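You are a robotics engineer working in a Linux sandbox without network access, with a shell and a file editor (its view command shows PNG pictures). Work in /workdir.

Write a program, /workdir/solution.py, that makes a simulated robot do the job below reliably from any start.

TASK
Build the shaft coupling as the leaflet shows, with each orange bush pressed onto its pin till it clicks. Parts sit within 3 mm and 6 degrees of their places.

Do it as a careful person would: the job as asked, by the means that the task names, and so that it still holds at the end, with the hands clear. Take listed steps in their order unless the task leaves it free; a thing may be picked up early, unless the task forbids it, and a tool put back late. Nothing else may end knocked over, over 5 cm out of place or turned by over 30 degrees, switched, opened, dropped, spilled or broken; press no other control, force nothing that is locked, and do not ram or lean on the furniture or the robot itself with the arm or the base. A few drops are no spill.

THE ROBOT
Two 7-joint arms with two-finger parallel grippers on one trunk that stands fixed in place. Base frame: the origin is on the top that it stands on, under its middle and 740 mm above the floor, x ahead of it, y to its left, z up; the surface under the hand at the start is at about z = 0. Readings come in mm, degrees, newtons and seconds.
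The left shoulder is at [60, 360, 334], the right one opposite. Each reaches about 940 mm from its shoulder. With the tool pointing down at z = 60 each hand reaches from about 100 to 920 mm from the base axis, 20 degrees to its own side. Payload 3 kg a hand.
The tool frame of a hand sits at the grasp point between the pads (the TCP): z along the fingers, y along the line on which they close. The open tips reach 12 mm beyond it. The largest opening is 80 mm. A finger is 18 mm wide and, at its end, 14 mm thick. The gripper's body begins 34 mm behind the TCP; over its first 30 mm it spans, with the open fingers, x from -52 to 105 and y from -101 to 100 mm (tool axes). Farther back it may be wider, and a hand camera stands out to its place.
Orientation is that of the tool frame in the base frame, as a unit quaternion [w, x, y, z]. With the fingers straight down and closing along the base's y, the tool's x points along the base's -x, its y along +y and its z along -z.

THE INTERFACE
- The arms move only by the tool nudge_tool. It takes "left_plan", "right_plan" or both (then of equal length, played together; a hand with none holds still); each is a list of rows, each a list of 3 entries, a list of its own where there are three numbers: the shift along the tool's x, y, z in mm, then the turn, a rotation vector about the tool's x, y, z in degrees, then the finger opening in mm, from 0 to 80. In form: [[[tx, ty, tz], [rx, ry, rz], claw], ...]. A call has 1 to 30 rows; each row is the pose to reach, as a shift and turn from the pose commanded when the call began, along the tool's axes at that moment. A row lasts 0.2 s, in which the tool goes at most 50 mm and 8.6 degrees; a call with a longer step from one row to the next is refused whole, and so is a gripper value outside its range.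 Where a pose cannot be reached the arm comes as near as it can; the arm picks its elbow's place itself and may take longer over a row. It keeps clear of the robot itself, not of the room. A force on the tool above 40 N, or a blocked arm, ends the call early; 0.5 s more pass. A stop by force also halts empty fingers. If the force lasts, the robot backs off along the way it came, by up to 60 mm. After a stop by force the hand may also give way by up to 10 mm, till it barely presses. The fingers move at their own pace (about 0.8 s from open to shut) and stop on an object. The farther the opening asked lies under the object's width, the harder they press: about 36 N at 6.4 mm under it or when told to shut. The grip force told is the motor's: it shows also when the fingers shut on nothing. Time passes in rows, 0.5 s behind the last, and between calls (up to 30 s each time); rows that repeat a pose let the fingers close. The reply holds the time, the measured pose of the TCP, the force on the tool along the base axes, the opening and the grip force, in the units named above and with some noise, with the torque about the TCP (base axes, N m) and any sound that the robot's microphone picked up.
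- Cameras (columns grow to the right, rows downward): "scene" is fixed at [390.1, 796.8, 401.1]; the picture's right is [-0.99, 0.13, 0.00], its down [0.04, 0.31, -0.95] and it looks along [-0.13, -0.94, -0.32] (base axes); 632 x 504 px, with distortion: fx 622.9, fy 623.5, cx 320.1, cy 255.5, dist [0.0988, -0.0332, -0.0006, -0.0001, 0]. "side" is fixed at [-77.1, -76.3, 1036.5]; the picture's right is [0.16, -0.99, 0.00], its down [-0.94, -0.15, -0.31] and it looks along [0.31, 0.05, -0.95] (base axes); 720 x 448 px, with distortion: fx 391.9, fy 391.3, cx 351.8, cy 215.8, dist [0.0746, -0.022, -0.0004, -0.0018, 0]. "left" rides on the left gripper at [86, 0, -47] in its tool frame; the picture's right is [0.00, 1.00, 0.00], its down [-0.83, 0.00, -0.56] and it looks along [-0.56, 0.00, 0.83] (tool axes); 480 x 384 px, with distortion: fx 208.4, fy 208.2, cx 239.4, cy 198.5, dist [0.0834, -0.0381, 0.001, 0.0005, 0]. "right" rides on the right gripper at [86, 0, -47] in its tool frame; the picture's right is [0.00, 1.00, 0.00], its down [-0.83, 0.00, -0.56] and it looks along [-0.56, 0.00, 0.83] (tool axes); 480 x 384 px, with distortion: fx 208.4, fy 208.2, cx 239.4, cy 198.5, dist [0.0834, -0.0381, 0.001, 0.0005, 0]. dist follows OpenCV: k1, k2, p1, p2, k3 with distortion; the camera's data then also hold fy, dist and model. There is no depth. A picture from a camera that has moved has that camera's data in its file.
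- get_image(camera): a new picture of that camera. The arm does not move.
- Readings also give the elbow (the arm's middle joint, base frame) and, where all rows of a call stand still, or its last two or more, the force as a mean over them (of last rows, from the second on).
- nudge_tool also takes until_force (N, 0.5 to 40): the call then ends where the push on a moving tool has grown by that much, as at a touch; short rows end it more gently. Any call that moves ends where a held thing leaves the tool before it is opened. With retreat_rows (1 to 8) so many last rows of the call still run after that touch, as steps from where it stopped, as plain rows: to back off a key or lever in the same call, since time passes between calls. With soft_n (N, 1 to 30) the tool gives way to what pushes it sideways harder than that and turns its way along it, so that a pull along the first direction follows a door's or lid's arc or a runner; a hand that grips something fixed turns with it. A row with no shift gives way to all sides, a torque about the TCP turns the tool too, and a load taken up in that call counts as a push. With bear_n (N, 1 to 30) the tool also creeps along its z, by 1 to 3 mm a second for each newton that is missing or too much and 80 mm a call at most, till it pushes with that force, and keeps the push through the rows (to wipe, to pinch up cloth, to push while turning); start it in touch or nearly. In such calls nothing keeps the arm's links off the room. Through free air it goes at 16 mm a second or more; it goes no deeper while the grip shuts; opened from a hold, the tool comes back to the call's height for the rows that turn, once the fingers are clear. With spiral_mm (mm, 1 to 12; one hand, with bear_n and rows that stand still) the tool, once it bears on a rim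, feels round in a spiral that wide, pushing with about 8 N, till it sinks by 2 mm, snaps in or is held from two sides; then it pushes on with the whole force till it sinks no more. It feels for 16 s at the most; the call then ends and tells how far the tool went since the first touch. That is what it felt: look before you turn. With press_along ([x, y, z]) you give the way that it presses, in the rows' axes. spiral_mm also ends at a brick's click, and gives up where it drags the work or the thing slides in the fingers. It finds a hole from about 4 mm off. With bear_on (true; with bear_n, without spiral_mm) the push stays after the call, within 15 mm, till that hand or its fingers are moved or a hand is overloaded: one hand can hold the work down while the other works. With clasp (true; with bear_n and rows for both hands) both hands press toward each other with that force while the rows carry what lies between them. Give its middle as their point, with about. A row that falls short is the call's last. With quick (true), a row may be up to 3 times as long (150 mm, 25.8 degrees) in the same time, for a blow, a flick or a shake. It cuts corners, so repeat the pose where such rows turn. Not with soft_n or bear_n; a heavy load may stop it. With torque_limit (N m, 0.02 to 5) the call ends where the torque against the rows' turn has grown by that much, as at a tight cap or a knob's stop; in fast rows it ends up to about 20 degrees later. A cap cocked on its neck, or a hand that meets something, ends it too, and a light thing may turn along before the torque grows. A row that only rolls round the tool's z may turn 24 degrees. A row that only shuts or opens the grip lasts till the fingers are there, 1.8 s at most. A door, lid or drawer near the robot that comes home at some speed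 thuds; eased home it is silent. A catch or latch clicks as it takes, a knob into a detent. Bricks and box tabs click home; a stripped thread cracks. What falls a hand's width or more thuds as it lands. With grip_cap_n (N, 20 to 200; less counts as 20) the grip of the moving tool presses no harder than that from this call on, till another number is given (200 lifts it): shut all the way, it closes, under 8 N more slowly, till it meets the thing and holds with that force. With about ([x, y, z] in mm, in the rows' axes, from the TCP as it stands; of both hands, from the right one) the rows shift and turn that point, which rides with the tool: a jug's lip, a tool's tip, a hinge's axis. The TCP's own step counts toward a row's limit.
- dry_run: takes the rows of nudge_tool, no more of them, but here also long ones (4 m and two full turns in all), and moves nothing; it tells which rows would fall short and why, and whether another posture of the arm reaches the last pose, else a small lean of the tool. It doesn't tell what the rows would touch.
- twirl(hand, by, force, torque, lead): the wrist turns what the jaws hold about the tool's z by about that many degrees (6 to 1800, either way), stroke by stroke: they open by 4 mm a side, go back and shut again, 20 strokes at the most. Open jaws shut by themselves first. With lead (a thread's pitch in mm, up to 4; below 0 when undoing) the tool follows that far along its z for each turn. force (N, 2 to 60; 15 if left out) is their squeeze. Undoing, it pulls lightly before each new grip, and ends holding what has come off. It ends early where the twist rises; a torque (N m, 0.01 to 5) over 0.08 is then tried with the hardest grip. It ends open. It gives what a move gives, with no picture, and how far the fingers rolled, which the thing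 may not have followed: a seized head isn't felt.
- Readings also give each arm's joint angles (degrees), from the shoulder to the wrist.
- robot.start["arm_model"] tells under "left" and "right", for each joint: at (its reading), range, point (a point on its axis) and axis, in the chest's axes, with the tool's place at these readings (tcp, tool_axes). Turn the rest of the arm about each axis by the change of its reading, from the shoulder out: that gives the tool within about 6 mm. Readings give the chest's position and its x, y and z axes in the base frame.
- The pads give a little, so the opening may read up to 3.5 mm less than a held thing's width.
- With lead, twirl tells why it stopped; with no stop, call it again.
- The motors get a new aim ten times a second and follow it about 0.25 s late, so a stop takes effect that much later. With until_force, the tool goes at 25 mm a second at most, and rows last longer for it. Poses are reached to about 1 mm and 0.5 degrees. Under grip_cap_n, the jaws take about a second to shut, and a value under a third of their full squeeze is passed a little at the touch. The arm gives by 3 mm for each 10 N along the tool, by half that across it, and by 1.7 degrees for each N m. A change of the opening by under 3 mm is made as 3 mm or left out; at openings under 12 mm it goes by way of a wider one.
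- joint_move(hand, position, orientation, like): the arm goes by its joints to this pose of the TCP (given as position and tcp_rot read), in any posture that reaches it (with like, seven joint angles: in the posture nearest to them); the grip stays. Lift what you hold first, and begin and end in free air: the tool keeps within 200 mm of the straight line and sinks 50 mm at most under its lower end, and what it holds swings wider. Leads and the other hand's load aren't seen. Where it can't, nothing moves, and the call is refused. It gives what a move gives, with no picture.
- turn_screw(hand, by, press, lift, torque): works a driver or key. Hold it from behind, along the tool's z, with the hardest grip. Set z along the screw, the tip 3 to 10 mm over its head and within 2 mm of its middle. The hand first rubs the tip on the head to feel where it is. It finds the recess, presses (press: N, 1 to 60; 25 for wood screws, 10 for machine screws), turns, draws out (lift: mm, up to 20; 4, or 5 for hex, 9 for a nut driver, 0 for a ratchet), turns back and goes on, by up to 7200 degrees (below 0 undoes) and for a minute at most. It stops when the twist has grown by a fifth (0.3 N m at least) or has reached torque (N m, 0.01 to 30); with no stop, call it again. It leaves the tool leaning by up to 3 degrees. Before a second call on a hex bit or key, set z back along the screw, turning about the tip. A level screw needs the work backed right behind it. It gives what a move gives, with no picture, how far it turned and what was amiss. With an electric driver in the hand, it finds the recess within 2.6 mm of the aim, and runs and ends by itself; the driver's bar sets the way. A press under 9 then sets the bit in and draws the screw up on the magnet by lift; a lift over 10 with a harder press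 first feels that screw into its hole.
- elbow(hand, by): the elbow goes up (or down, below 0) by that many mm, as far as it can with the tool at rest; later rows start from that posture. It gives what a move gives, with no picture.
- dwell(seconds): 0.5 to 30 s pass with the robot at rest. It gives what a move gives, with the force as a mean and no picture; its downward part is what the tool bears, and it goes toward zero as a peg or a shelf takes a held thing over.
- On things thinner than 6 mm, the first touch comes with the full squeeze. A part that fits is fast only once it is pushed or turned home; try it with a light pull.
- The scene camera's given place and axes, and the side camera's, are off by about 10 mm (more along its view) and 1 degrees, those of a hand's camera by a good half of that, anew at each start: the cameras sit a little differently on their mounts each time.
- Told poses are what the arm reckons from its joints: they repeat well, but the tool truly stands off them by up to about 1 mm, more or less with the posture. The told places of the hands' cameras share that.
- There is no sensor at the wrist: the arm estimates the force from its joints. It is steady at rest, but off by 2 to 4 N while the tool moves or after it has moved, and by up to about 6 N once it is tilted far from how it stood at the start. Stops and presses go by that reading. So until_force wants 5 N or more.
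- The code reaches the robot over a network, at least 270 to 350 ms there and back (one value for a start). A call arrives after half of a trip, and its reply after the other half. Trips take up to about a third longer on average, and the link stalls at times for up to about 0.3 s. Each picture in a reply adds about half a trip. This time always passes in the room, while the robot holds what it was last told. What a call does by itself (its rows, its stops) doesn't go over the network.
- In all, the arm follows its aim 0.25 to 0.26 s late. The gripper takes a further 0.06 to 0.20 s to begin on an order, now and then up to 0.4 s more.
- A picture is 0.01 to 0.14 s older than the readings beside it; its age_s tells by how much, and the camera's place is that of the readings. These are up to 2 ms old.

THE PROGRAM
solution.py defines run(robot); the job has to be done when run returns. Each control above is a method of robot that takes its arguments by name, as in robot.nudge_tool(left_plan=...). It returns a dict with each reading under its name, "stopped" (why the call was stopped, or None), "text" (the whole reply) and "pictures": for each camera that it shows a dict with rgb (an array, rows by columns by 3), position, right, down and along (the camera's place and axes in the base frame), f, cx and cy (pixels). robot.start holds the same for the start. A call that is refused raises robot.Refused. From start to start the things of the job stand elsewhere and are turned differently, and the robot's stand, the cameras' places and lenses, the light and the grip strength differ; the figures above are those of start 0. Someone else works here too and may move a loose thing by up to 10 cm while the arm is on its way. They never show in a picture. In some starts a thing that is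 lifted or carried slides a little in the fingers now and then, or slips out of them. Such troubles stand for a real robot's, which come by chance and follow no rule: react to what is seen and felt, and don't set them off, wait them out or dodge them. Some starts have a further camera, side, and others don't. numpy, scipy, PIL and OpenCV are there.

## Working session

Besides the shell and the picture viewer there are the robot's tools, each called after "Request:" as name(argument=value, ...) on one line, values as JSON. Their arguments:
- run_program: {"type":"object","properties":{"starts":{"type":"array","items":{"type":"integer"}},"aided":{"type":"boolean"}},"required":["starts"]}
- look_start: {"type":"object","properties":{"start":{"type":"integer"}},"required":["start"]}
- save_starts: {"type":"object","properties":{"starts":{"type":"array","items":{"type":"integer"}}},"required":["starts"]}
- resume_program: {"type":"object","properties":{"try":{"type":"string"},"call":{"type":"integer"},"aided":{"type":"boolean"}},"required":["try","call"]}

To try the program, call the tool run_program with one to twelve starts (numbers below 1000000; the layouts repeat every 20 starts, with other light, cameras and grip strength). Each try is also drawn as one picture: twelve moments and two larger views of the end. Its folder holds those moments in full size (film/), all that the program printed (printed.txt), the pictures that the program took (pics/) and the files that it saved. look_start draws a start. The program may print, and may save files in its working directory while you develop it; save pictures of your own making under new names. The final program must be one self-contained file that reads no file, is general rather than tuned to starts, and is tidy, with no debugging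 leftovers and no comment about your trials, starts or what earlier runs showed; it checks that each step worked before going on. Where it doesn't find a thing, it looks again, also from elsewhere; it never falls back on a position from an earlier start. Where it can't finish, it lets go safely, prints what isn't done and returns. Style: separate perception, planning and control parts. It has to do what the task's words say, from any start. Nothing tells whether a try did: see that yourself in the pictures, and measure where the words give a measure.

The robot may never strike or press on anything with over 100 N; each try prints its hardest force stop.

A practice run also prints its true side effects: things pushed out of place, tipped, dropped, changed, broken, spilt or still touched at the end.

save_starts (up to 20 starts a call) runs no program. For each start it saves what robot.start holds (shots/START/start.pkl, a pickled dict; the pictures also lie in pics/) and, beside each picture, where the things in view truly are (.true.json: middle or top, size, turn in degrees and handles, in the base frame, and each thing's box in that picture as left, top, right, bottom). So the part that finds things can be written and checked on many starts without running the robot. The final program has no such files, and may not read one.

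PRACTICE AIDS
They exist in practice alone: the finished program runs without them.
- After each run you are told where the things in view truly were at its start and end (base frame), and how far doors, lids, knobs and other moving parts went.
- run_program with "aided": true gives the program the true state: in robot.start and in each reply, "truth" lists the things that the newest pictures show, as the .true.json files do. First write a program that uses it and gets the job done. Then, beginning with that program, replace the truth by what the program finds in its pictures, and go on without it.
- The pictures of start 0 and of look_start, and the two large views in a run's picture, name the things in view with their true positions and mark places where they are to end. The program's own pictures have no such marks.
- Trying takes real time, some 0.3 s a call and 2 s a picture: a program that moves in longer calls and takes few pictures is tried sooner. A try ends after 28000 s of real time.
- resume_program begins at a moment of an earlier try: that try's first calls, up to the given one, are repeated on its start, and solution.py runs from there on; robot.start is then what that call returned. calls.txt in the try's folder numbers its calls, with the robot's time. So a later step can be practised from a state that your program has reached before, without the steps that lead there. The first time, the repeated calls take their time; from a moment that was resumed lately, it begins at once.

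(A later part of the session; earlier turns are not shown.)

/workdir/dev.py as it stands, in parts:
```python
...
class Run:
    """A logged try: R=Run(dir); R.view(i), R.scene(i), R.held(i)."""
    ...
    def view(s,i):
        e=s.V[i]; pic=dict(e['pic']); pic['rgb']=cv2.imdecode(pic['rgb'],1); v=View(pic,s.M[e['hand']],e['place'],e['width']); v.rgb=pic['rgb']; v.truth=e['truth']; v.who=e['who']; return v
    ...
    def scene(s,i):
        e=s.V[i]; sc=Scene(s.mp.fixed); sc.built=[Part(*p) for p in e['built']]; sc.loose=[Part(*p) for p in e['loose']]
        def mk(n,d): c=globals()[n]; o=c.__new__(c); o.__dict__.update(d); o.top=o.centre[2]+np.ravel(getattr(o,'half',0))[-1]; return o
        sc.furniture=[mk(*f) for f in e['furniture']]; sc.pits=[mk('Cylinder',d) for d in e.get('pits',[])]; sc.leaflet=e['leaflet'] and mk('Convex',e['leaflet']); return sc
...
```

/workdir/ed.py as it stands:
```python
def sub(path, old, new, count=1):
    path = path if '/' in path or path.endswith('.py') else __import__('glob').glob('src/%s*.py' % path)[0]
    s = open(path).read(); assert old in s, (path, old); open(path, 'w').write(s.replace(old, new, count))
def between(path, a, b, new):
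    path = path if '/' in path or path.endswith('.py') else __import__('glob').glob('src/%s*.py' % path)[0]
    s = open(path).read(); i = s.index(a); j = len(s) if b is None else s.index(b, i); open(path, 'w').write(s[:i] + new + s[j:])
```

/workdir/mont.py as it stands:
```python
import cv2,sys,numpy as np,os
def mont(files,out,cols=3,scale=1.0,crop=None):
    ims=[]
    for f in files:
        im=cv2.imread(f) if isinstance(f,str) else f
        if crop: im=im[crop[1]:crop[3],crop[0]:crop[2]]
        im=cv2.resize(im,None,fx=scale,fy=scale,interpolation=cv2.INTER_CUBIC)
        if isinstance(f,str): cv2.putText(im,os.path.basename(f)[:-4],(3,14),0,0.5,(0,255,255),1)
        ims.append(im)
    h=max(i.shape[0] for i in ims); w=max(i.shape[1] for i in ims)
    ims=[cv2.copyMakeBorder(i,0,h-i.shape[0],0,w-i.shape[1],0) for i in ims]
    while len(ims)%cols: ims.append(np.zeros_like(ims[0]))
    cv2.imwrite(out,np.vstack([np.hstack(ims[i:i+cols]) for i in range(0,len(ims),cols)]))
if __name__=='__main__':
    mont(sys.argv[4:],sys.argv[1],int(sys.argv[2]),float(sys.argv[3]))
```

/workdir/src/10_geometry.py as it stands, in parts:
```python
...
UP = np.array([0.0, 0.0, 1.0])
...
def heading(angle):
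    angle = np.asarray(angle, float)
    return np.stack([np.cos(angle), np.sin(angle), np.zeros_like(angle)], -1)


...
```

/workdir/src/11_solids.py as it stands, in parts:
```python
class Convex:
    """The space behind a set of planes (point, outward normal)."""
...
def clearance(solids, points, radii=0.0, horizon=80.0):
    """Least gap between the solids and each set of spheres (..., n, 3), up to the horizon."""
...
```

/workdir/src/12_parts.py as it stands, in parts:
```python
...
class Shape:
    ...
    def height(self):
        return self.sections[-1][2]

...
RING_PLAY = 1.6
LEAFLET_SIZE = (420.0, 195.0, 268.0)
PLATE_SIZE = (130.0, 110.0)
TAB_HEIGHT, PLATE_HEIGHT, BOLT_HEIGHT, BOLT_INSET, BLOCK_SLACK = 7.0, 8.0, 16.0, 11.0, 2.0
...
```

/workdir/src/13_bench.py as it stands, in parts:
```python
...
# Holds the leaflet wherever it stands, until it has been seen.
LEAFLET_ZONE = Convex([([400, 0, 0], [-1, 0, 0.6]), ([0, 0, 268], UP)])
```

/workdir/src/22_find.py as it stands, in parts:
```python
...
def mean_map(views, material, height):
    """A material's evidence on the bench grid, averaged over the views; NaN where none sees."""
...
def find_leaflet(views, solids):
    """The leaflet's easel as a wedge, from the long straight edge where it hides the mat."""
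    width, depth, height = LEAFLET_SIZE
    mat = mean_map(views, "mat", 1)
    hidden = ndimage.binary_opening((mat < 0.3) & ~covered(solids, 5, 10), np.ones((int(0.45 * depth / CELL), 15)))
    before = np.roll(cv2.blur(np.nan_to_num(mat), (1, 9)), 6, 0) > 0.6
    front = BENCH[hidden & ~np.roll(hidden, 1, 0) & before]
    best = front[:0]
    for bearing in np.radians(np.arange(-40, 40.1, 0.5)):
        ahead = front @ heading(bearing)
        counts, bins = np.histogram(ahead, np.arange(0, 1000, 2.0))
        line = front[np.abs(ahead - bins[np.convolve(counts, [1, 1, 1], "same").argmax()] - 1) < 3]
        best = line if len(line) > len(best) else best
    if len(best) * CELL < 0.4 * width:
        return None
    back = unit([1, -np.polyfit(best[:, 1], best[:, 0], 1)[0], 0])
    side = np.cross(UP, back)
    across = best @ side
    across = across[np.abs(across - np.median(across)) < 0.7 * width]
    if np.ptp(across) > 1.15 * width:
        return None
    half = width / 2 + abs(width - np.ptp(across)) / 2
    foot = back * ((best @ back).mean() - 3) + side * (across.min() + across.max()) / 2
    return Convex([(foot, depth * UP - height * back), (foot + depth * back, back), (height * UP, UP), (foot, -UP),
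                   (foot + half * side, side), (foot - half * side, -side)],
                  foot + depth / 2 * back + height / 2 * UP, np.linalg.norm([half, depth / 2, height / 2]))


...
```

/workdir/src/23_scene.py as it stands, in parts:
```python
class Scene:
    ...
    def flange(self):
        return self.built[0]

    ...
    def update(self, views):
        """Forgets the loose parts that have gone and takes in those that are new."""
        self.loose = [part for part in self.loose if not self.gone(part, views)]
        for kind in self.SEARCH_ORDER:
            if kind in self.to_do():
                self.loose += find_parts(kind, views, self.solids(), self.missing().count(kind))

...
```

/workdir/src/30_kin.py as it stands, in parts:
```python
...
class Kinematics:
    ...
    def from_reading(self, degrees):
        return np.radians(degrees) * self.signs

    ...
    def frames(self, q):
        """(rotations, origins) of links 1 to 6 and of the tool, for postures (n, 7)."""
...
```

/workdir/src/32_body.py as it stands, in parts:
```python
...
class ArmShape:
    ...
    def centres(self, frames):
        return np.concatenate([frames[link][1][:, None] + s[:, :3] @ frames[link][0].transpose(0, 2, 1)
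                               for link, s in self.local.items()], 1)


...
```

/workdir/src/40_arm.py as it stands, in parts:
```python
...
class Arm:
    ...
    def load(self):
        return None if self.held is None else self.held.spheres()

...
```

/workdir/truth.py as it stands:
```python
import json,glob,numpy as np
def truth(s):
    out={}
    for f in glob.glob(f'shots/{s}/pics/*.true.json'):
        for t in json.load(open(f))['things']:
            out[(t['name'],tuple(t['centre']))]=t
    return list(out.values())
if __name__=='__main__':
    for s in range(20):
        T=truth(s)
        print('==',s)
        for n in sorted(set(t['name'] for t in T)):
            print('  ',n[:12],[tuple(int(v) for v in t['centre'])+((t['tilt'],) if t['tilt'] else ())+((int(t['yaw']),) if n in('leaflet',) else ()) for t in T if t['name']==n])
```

View /workdir/v/a.png

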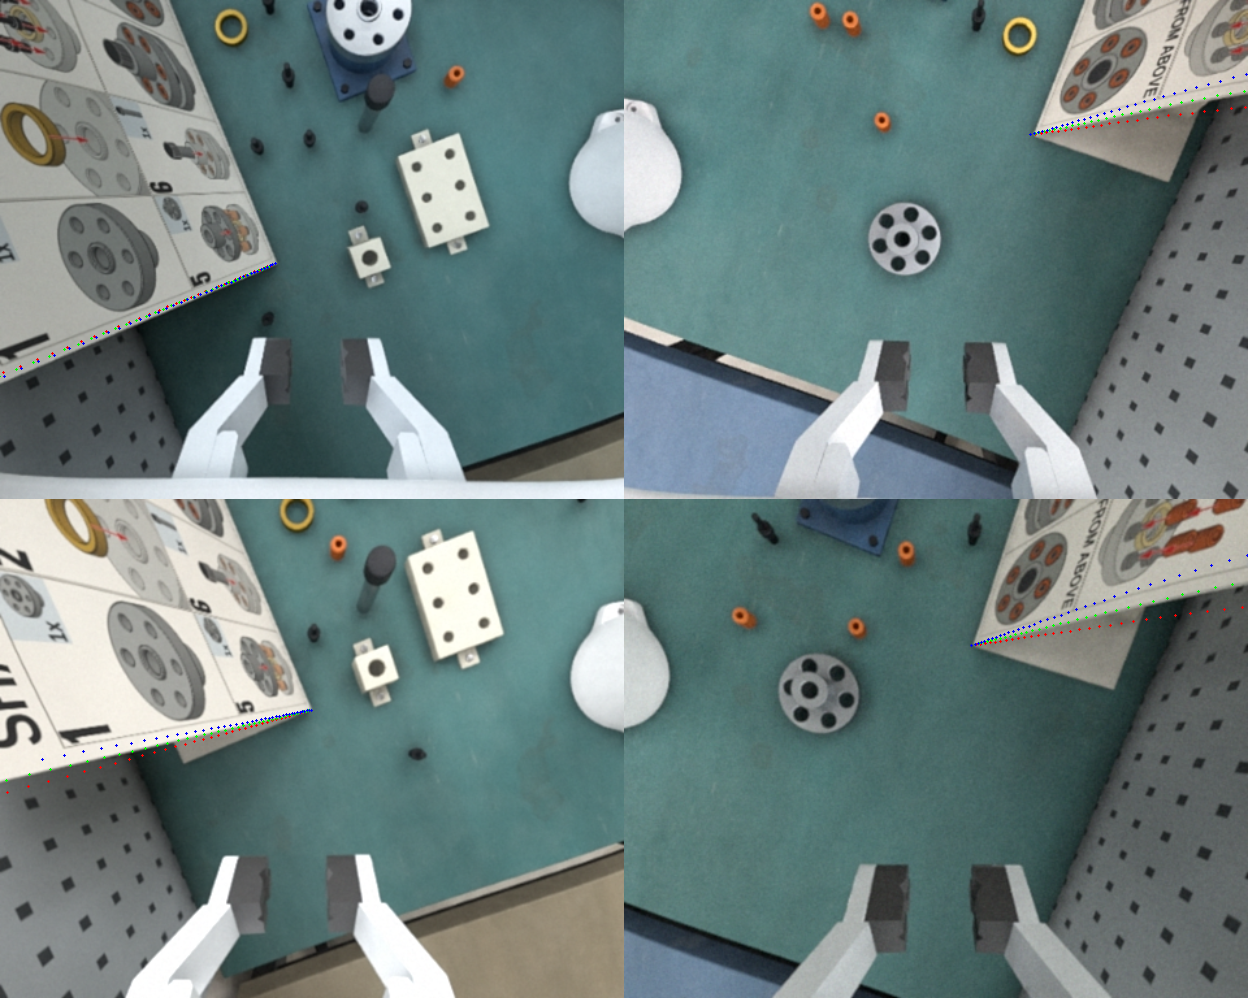

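```bash
cd /workdir; python - <<'E'
from ed import *
sub('12','LEAFLET_SIZE = (420.0, 195.0, 268.0)\n','''# The leaflet's easel: its width, depth and height, and how far its board leans back per mm of height.
LEAFLET_SIZE, LEAFLET_LEAN = (420.0, 195.0, 268.0), 0.56
''')
sub('22','(foot, depth * UP - height * back)','(foot, LEAFLET_LEAN * UP - back)')
sub('13','[-1, 0, 0.6]), ([0, 0, 268], UP)','[-1, 0, LEAFLET_LEAN]), (LEAFLET_SIZE[2] * UP, UP)')
E
cat > t52.py <<'E'
from dev import *
import re
for d in sorted(glob.glob('runs/019*')+glob.glob('runs/02[02]*')):
    R=Run(d); T=[(e['n'],t) for e in R.V for t in e['truth'] or [] if t['name']=='leaflet']
    def solid(t):
        back=heading(np.radians(t['yaw']+90)); side=np.cross(UP,back); foot=np.array([*t['centre'][:2],0])-back*t['size'][1]/2
        return Convex([(foot,0.577*UP-back),(foot+193*back,back),(265*UP,UP),(foot+210*side,side),(foot-210*side,-side)])
    last={}; out=[]
    for l in open(d+'/log.txt'):
        m=re.match(r'(\d+) jm (\w) (\S+).*q \[(.*?)\] dq',l)
        if not m: continue
        h={'l':'left','r':'right'}[m[2]]; n=int(m[1]); q=R.mp.arms[h].from_reading([int(a) for a in m[4].split()])
        t=([t for k,t in T if k<n] or [T[0][1]])[-1]
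        Q=np.linspace(last.get(h,q),q,15); last[h]=q; sh=R.mp.shapes[h]
        g=clearance([solid(t)],sh.centres(R.mp.arms[h].frames(Q)),sh.radii).min()
        if g<3: out.append('%d:%s:%.0f'%(n,m[3][:6],g))
    print(d[5:],*out)
E
python t52.py; cat t10.py | head -30
```

```text
019_start60
019_start62
019_start64 77:take:-1
019_start65
019_start67
019_start70 384:seat:-4
019_start76
019_start77
019_start78 275:look_a:-2 277:take:-1
019_start79
020_start81 69:look_a:3 71:take:3 284:take:0 322:look_a:-3 325:look_a:-2 326:look_a:3 488:look_a:-6 490:look_a:-2 510:look_a:-2
020_start83
020_start86
020_start88 237:seat<s:-3
020_start91 747:look_a:-2 776:look_a:2 842:look_a:-0
020_start92 681:take:-5 792:look_a:-5 794:park<l:1 910:look_a:2 912:look_a:2
020_start94 198:look_a:-4 201:look_a:-3 208:look_a:-5 211:look_a:-1 213:park<l:-3 227:look_a:-2
020_start95 606:look_a:1 608:look_a:1 612:look_a:-3 614:park<l:-3
022_start101 59:look_a:-11 61:take:-4
022_start103 108:look_a:0 110:look_a:-5 447:take:2
022_start106
022_start107
022_start108
022_start109 121:look_a:-4 123:look_a:-4
022_start111
022_start112
022_start113
022_start114 139:look_a:-8 141:take:2
022_start115
022_start117
exec(open('dev.py').read())
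from truth import truth
NAME={'ring':'brass','bush':'orange','upper half':'upper','bar':'line','pin':'drive'}
for s in map(int,sys.argv[1:]) if sys.argv[1:] else range(20):
    st=pickle.load(open(f'shots/{s}/start.pkl','rb')); mp=MotionPlanner(st); sc=Scene(mp.fixed); gp=GraspPlanner(mp,sc); T=truth(s)
    mp.posture=dict(mp.parked)
    lf=[t for t in T if t['name']=='leaflet'][0]; back=heading(np.radians(lf['yaw']+90)); side=np.cross(UP,back); foot=np.array([*lf['centre'][:2],0])-99*back
    sc.leaflet=Convex([(foot,195*UP-268*back),(foot+195*back,back),(268*UP,UP),(foot+212*side,side),(foot-212*side,-side)])
    sc.built=[standing('lower half',[2000,0,0])]
    for t in T:
        for k in NAME:
            if t['name'].startswith(NAME[k]): sc.loose.append(standing(k,[*t['centre'][:2],0]))
    t0=time.time(); out=''
    for k in STEPS:
        for p in [p for p in sc.loose if p.kind==k]:
            o=pick_options(p); r=[next(gp.ranked(o,HANDS,without=[p]),None)]
            b=min([x for x in r if x],key=lambda x:x.cost,default=None)
            if b:
                pass
            if b is None or b.cost>4.5: out+=' | %s %s n=%d '%(k,p.place[:2].astype(int),len(o))+('NONE' if b is None else '%s %.1f p%.0f%s %s z%.0f'%(b.hand[0],b.cost,np.degrees(np.arcsin(-b.rot[2,0])),'s'*b.slanted,b.hold.name,b.place[2]))
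        sc.loose=[p for p in sc.loose if p.kind!=k]
    print(s,'%.0fs'%(time.time()-t0),out,flush=True)
```

```bash
cd /workdir; sed -i 's/(foot,195\*UP-268\*back)/(foot,LEAFLET_LEAN*UP-back)/' t10.py; cat > t53.py <<'E'
import pickle,glob,sys,numpy as np
# things that moved a little, or tipped, while not in the hand
for d in sorted(sum((glob.glob('runs/%s*'%a) for a in sys.argv[1:]),[])):
    V=pickle.load(open(d+'/views.pkl','rb'))['views']; known=[]; out=[]
    for e in V:
        for t in e['truth'] or []:
            c=np.array(t['centre'])
            if c[2]>48 and t['name']!='leaflet' or (e['held'] and np.linalg.norm(c-e['place'])<80): continue
            near=[k for k in known if k['name']==t['name'] and np.linalg.norm(k['centre']-c)<(16 if t['name'].startswith(('drive','orange')) else 35)]
            if not near: known.append(dict(t,n=e['n'])); continue
            k=min(near,key=lambda k:np.linalg.norm(k['centre']-c))
            if np.linalg.norm(k['centre']-c)>2.4 or abs(k['tilt']-t['tilt'])>4: out.append('%s %d-%d %s %s tilt %d>%d'%(t['name'][:9],k['n'],e['n'],np.array(k['centre']).astype(int),(c-k['centre']).astype(int),k['tilt'],t['tilt']))
            k.update(t,n=e['n'])
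    if out: print(d[5:],' | '.join(out))
E
python t53.py 019 022; (python t10.py 0 1 2 3 4 5 6 7 8 9 > v/o1.txt & python t10.py 10 11 12 13 14 15 16 17 18 19 > v/o2.txt; wait); cat v/o1.txt v/o2.txt
```

```text
019_start62 drive pin 235-248 [ 176 -200    9] [ 4 -8 -1] tilt 90>90 | drive pin 420-426 [ 179 -208    8] [ 3 -1  1] tilt 90>80 | drive pin 438-450 [ 182 -209    9] [11  6 -1] tilt 80>90
019_start67 brass dis 59-65 [317 109   4] [ 10 -13   0] tilt 0>0
019_start77 orange bu 394-400 [394 506  10] [-8 -6 -1] tilt 90>90 | orange bu 727-761 [ 181 -110    9] [ 1 -3  0] tilt 90>90
019_start78 drive pin 233-246 [452 193   9] [-1  1  0] tilt 80>90 | drive pin 308-314 [272 120   9] [-12   0   0] tilt 90>80 | upper cou 504-510 [ 318 -392   22] [34 -4  0] tilt 0>0
022_start101 leaflet 58-60 [646  96 133] [8 4 0] tilt 0>0 | drive pin 224-280 [436 -96  20] [2 3 0] tilt 0>0
022_start103 leaflet 109-111 [509   4 133] [4 2 0] tilt 0>0
022_start111 brass dis 57-63 [402 -92   4] [5 0 0] tilt 0>0
022_start112 upper cou 369-375 [ 327 -420   22] [ 3 -3  0] tilt 0>0
022_start114 leaflet 138-140 [571  52 133] [9 3 0] tilt 0>0 | drive pin 232-264 [ 467 -276    9] [ 0  4 11] tilt 90>0
0 19s 
1 12s 
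2 20s  | upper half [ 202 -448] n=2448 r 4.6 p-38s FIT z41
3 28s  | bush [ 165 -330] n=2400 l 12.5 p-58s STAND z22
4 21s 
5 13s 
6 18s 
7 13s 
8 13s 
9 11s 
10 27s 
11 13s 
12 11s 
13 11s 
14 14s 
15 17s 
16 23s  | bush [ 108 -246] n=2400 l 7.3 p30s STAND z19
17 13s 
18 13s 
19 12s 
```

```bash
cd /workdir; cat > t54.py <<'E'
import dev
from dev import *
dev.BENCH=B=np.stack(np.meshgrid(np.arange(-200, 900, 2.), np.arange(-800, 800, 2.), [0.0], indexing="ij"), -1)[:, :, 0]
ims=[]
for d in sorted(glob.glob('runs/019*')+glob.glob('runs/022*'),key=lambda d:int(d.split('start')[1])%20):
    R=Run(d); V=[R.view(i) for i,e in enumerate(R.V[:22]) if e['who']=='survey']; sc=R.scene(22)
    m=mean_map(V,'mat',0); ok=ndimage.binary_opening(np.nan_to_num(m)>0.6,np.ones((7,7))); lab,n=ndimage.label(ok); ok=lab==np.bincount(lab[lab>0]).argmax()
    P=B[ok]; f=sc.flange.place; s=int(d.split('start')[1])
    print(s%20,f[:2].round(),'mat x',P[:,0].min(),P[:,0].max(),'y',P[:,1].min(),P[:,1].max(),'far-flange %.0f'%(P[:,0].max()-f[0]),'leaflet',sc.leaflet.centre[:2].round())
    if s in (103,114,101,112):
        im=np.zeros(m.shape+(3,),np.uint8); im[...,1]=np.nan_to_num(m)*255; im[np.isnan(m)]=(90,0,0); im[(740+200)//2]=(0,0,255); ims.append(cv2.resize(im[::-1,::-1],None,fx=.7,fy=.7))
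mont(ims,'v/a.png',2,1.0)
E
python t54.py
```

```text
0 [280. -40.] mat x -98.0 716.0 y -658.0 580.0 far-flange 436 leaflet [588. -38.]
1 [330.  60.] mat x -48.0 766.0 y -560.0 680.0 far-flange 436 leaflet [646.  98.]
2 [330. -90.] mat x -48.0 766.0 y -706.0 528.0 far-flange 436 leaflet [ 640. -162.]
3 [230.  11.] mat x -146.0 668.0 y -606.0 628.0 far-flange 438 leaflet [505.   6.]
4 [280.  10.] mat x -98.0 716.0 y -608.0 628.0 far-flange 436 leaflet [579.  30.]
5 [330.  10.] mat x -48.0 766.0 y -610.0 628.0 far-flange 436 leaflet [617. -18.]
6 [330. 110.] mat x -48.0 766.0 y -508.0 726.0 far-flange 436 leaflet [621.  97.]
7 [330.  10.] mat x -48.0 768.0 y -610.0 628.0 far-flange 438 leaflet [623. 124.]
7 [330.  10.] mat x -48.0 766.0 y -610.0 628.0 far-flange 436 leaflet [620. 122.]
8 [330.  10.] mat x -48.0 768.0 y -608.0 628.0 far-flange 438 leaflet [634.  54.]
9 [330. -40.] mat x -48.0 766.0 y -660.0 578.0 far-flange 436 leaflet [ 642. -102.]
10 [ 331. -190.] mat x -46.0 764.0 y -794.0 430.0 far-flange 433 leaflet [ 555. -233.]
11 [331.  10.] mat x -48.0 766.0 y -608.0 628.0 far-flange 435 leaflet [649.  95.]
12 [331. -90.] mat x -48.0 766.0 y -706.0 528.0 far-flange 435 leaflet [ 636. -120.]
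13 [330.  10.] mat x -48.0 766.0 y -608.0 628.0 far-flange 436 leaflet [647. -35.]
14 [281. -39.] mat x -96.0 718.0 y -656.0 580.0 far-flange 437 leaflet [570.  54.]
15 [330. 108.] mat x -46.0 764.0 y -510.0 728.0 far-flange 434 leaflet [616. 121.]
16 [280.  59.] mat x -98.0 716.0 y -560.0 680.0 far-flange 436 leaflet [569.  40.]
17 [330.  10.] mat x -48.0 766.0 y -608.0 628.0 far-flange 436 leaflet [624. -67.]
17 [330.  10.] mat x -48.0 766.0 y -608.0 628.0 far-flange 436 leaflet [623. -64.]
18 [331.  10.] mat x -48.0 766.0 y -610.0 630.0 far-flange 435 leaflet [643.  45.]
19 [330. -90.] mat x -48.0 766.0 y -708.0 528.0 far-flange 436 leaflet [645. -86.]
```

View /workdir/v/a.png

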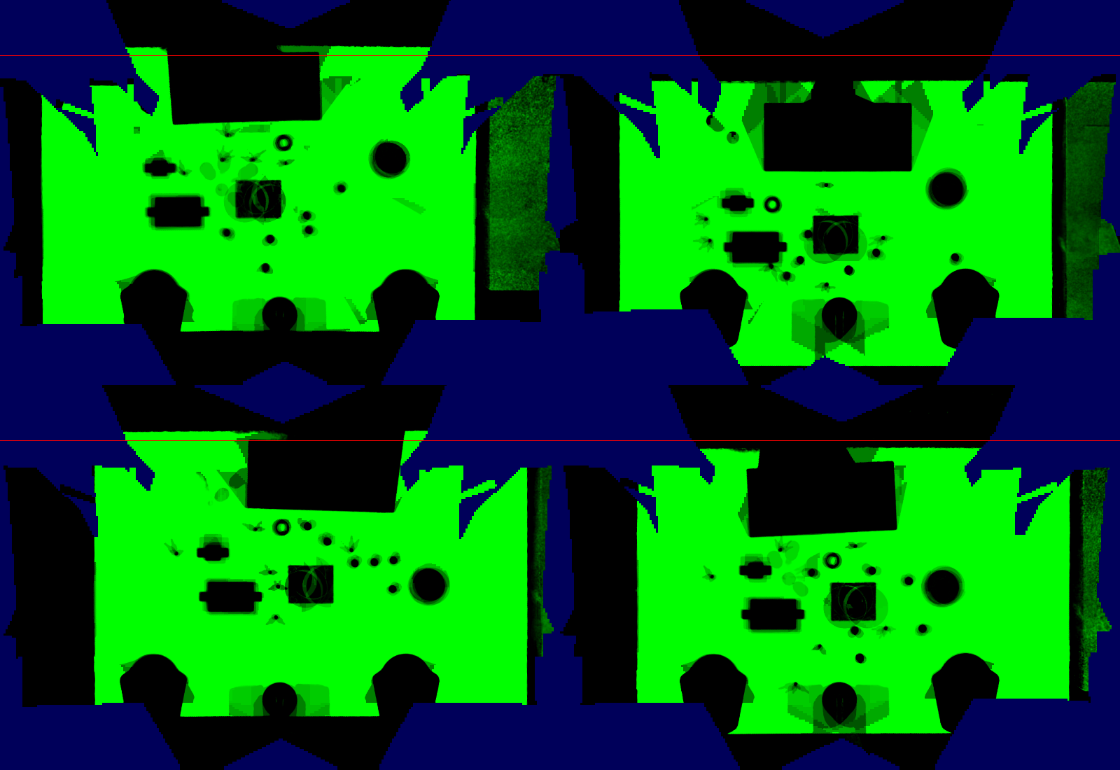

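```bash
cd /workdir && cat src/13_bench* && cat src/23_scene* && grep -n "WALL" src/*
```

```text
# The parts of the robot that do not move: the two arm bases and the camera mast.
MAST = [Cylinder([0, 0, 0], [0, 0, 72], 51), Cylinder([0, 0, 0], [0, 0, 92], 36), Box([-26, 0], [200, 52], (88, 108)),
        Cylinder([0, 0, 100], [-150, 0, 900], 21), Box([-150, 0], [260, 300], (820, 1100))]


def arm_base(shoulder):
    x, y, z = shoulder
    return [Cylinder([x, y, 0], [x, y, z], 58), Cylinder([x, y, 0], [x, y, 60], 65), Cylinder([x, y, 0], [x, y, 30], 72),
            Box([x - 75, y], [160, 194], (0, 20)), Box([x - 65, y], [130, 150], (0, 100)), Box([x - 55, y], [110, 124], (0, 140))]


def keep_out(shoulder):
    """The zone round an arm's base that the robot does not let a hand enter."""
    x, y, _ = shoulder
    return [Cylinder([x, y, 42], [x, y, 140], 104.5), Cylinder([x, y, 0], [x, y, 42], 80)]


TABLE = Convex([([0, 0, 0], UP)])
WALL = Convex([([740, 0, 0], [-1, 0, 0])])
# No loose part stands higher than this; a travelling hand keeps above it.
PARTS_HEIGHT = 96.0
# Holds the leaflet wherever it stands, until it has been seen.
LEAFLET_ZONE = Convex([([400, 0, 0], [-1, 0, LEAFLET_LEAN]), (LEAFLET_SIZE[2] * UP, UP)])

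class Scene:
    """What is known of the bench: its furniture, the loose parts and the coupling so far."""

    SEARCH_ORDER = ("upper half", "ring", "bush", "bar", "pin")

    def __init__(self, robot_solids):
        self.robot_solids = robot_solids
        self.leaflet, self.furniture, self.pits = None, [], []
        self.built, self.loose, self.clicks = [], [], []

    @property
    def flange(self):
        return self.built[0]

    def fitted(self, kind):
        return [part for part in self.built if part.kind == kind]

    def things(self, *without):
        """The solids of all that stands on the bench, but for the given parts."""
        parts = [part for part in self.built + self.loose if part not in without]
        return [self.leaflet] * bool(self.leaflet) + self.furniture + solids_of(parts)

    def solids(self, *without):
        """All that can hide a part or be in the hand's way, but for the given parts."""
        return self.robot_solids + self.things(*without)

    def ceiling(self):
        return max([PARTS_HEIGHT] + [part.heights[1] for part in self.built + self.loose])

    def room(self):
        """What a travelling arm keeps clear of."""
        return [Convex([(self.ceiling() * UP, UP)]), WALL, self.leaflet or LEAFLET_ZONE]

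    def to_do(self):
        """How many parts of each kind are still to be fitted, in the order of the leaflet."""
        return {kind: count - len(self.fitted(kind)) for kind, count in STEPS.items() if len(self.fitted(kind)) < count}

    def near(self, place, radius):
        """The loose parts within a radius of a place, the nearest first."""
        distances = {part: np.hypot(*(part.middle - place)[:2]) for part in self.loose}
        return sorted((part for part in self.loose if distances[part] < radius), key=distances.get)

    def missing(self):
        """The kind of each part that the coupling takes and whose place is not known."""
        return [kind for kind, count in STEPS.items() for _ in range(count - sum(p.kind == kind for p in self.built + self.loose))]

    def strays(self):
        """The loose parts that have come to rest on the coupling."""
        return [part for part in self.near(self.flange.place, 65) if part.heights[1] > self.flange.shape.height + 5]

    def unclicked(self):
        return [bush for bush in self.fitted("bush") if all(np.linalg.norm(bush.place - place) > 15 for place in self.clicks)]

    def furnish(self, views):
        """Finds the leaflet and the fixed things; tells whether the leaflet was seen."""
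        self.leaflet = find_leaflet(views, self.robot_solids + self.flange.solids())
        self.furniture, self.loose = [], []
        self.loose = find_parts("upper half", views, self.solids(), 1)[:1]
        self.furniture = find_furniture(views, self.flange, self.solids(self.flange))
        self.pits = find_pits(views, [solid for solid in self.furniture if isinstance(solid, Box) and solid.top > PLATE_HEIGHT])
        return self.leaflet is not None

    def gone(self, part, views):
        """Whether the nearer views show that a loose part is no longer where it was."""
        views, others = [view for view in views if np.linalg.norm(view.eye - part.middle) < 400], self.solids(part)
        score, weight = likeness(part, views, others)
        if weight < 0.6 or score > 0.6:
            return False
        found = fit_part(part, views, others)
        return likeness(found, views, others)[0] < 0.5 or np.linalg.norm(found.middle - part.middle) > 5

    def differs(self, view):
        """Whether a part has left, or come to, the bench near the hand."""
        return (any(self.gone(part, [view]) for part in self.near(view.place, 150))
                or any(np.hypot(*(part.middle - view.place)[:2]) < 150
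                       for kind in self.to_do() for part in find_parts(kind, [view], self.solids())))

    def update(self, views):
        """Forgets the loose parts that have gone and takes in those that are new."""
        self.loose = [part for part in self.loose if not self.gone(part, views)]
        for kind in self.SEARCH_ORDER:
            if kind in self.to_do():
                self.loose += find_parts(kind, views, self.solids(), self.missing().count(kind))

    def search_perches(self, views):
        """Looks for the missing parts on the furniture and on the coupling's halves."""
        for kind in dict.fromkeys(self.missing()):
            halves = [part for part in self.built + self.loose if part.shape.holes]
            supports = [solid for solid in self.furniture if isinstance(solid, Box)] + solids_of(halves)
            marks = [solid for solid in self.solids(*halves) if solid not in supports]
            if SHAPES[kind].material == "dark":
                marks += self.pits + [pit for half in halves for pit in half.pits()]
            self.loose += find_perched(kind, views, self.solids(), supports, marks)

    def refine(self, view):
        """Corrects the places of the loose parts under the hand from a close view."""
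        for part in self.near(view.place, 110):
            others = self.solids(part)
            found = fit_part(part, [view], others)
            score, weight = likeness(found, [view], others)
            if score > 0.7 and weight > 0.7:
                part.place, part.rot = found.place, found.rot

    def measure_coupling(self, views):
        """Fits the coupling as built so far to close views, in the reckoning of the arm that took them."""
        level = [part.moved(-self.flange.place[2] * UP) for part in self.built]
        found = fit_group(level, views, self.solids(*self.built), (3, 3, 0.5, 1e-6, 1e-6, 0.1), (5, 4, 3, 2))
        for part, measured in zip(self.built, found):
            part.place, part.rot = measured.place, measured.rot

    def in_seat(self, seat, views):
        """The part as the views show it in a seat, how well it explains them, and how many whole views that rests on."""
        others = self.solids(seat)
        found = fit_part(seat, views, others, (1, 1, 1e-4, 1e-6, 1e-6, 0.03), (3, 2, 2))
        return (found, *likeness(found, views, others))

    def check_seats(self, views):
        """Corrects which seats of the latest steps count as filled, where the views show the coupling."""
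        views = [view for view in views if np.hypot(*(view.eye - self.flange.place)[:2]) < 220
                 and view.in_frame(view.project(self.flange.holes())).sum() > 3]
        if not views:
            return
        self.measure_coupling(views)
        for part in self.fitted(self.built[-1].kind) if len(self.built) > 1 else ():
            _, score, weight = self.in_seat(part, views)
            if score < 0.3 and weight > 1.5:
                self.built.remove(part)
        for seat in self.seats(next(iter(self.to_do()))) if self.to_do() else ():
            found, score, weight = self.in_seat(seat, views)
            if score > 0.5 and weight > 0.4 and not self.near(seat.place, seat.shape.radius + 8):
                on_the_spigot = seat.kind == "ring" and np.linalg.norm(found.place - seat.place) > RING_PLAY
                (self.loose if on_the_spigot else self.built).append(found)

    def seats(self, kind):
        """The poses in which the next part of a kind would be home."""
        flange, height = self.flange, SEATS[kind][0]
        if kind == "pin":
            centres = flange.holes()
        elif kind == "bush":
            centres = [pin.place for pin in self.fitted("pin")]
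        else:
            centres = [(self.fitted("upper half") or [flange])[0].place]
        taken = [part.place for part in self.fitted(kind)]
        return [standing(kind, [x, y, flange.place[2] + height], yaw_about_z(flange.rot))
                for x, y, _ in centres if all(np.hypot(x - p[0], y - p[1]) > 10 for p in taken)]

    def measure_seat(self, seat, views):
        """A seat as close views show it: on the coupling, and there on the part that guides the next one."""
        self.measure_coupling(views)
        guides = self.fitted({"bush": "pin", "bar": "upper half"}.get(seat.kind))
        if guides:
            guide = min(guides, key=lambda part: np.linalg.norm(part.place - seat.place))
            guide.place = fit_part(guide, views, self.solids(guide), (1, 1, 1e-4, 1e-6, 1e-6, 0.03), (2, 2)).place
        return min(self.seats(seat.kind), key=lambda other: np.linalg.norm(other.place - seat.place))

    def free_places(self, kind, near, avoid):
        """Spots of open mat, some way apart, where a part can be put down: the best first."""
        grid = BENCH[110:260:8, 150:470:8].reshape(-1, 3)
        gap = clearance(self.solids(), grid[:, None] + 6 * UP, horizon=110.0) - SHAPES[kind].radius
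        cost = np.linalg.norm(grid - near, axis=1) - 5 * gap + 1e3 * (gap < 30)
        for place in avoid:
            cost += 1e3 * (np.hypot(*(grid - place)[:, :2].T) < 140)
        spots = []
        for _ in range(6):
            spots.append(grid[cost.argmin()])
            cost += 1e4 * (np.linalg.norm(grid - spots[-1], axis=1) < 60)
        return spots
src/13_bench.py:20:WALL = Convex([([740, 0, 0], [-1, 0, 0])])
src/23_scene.py:33:        return [Convex([(self.ceiling() * UP, UP)]), WALL, self.leaflet or LEAFLET_ZONE]
src/34_grasp.py:268:        lower, things = q, [TABLE, WALL] + self.scene.things()
```

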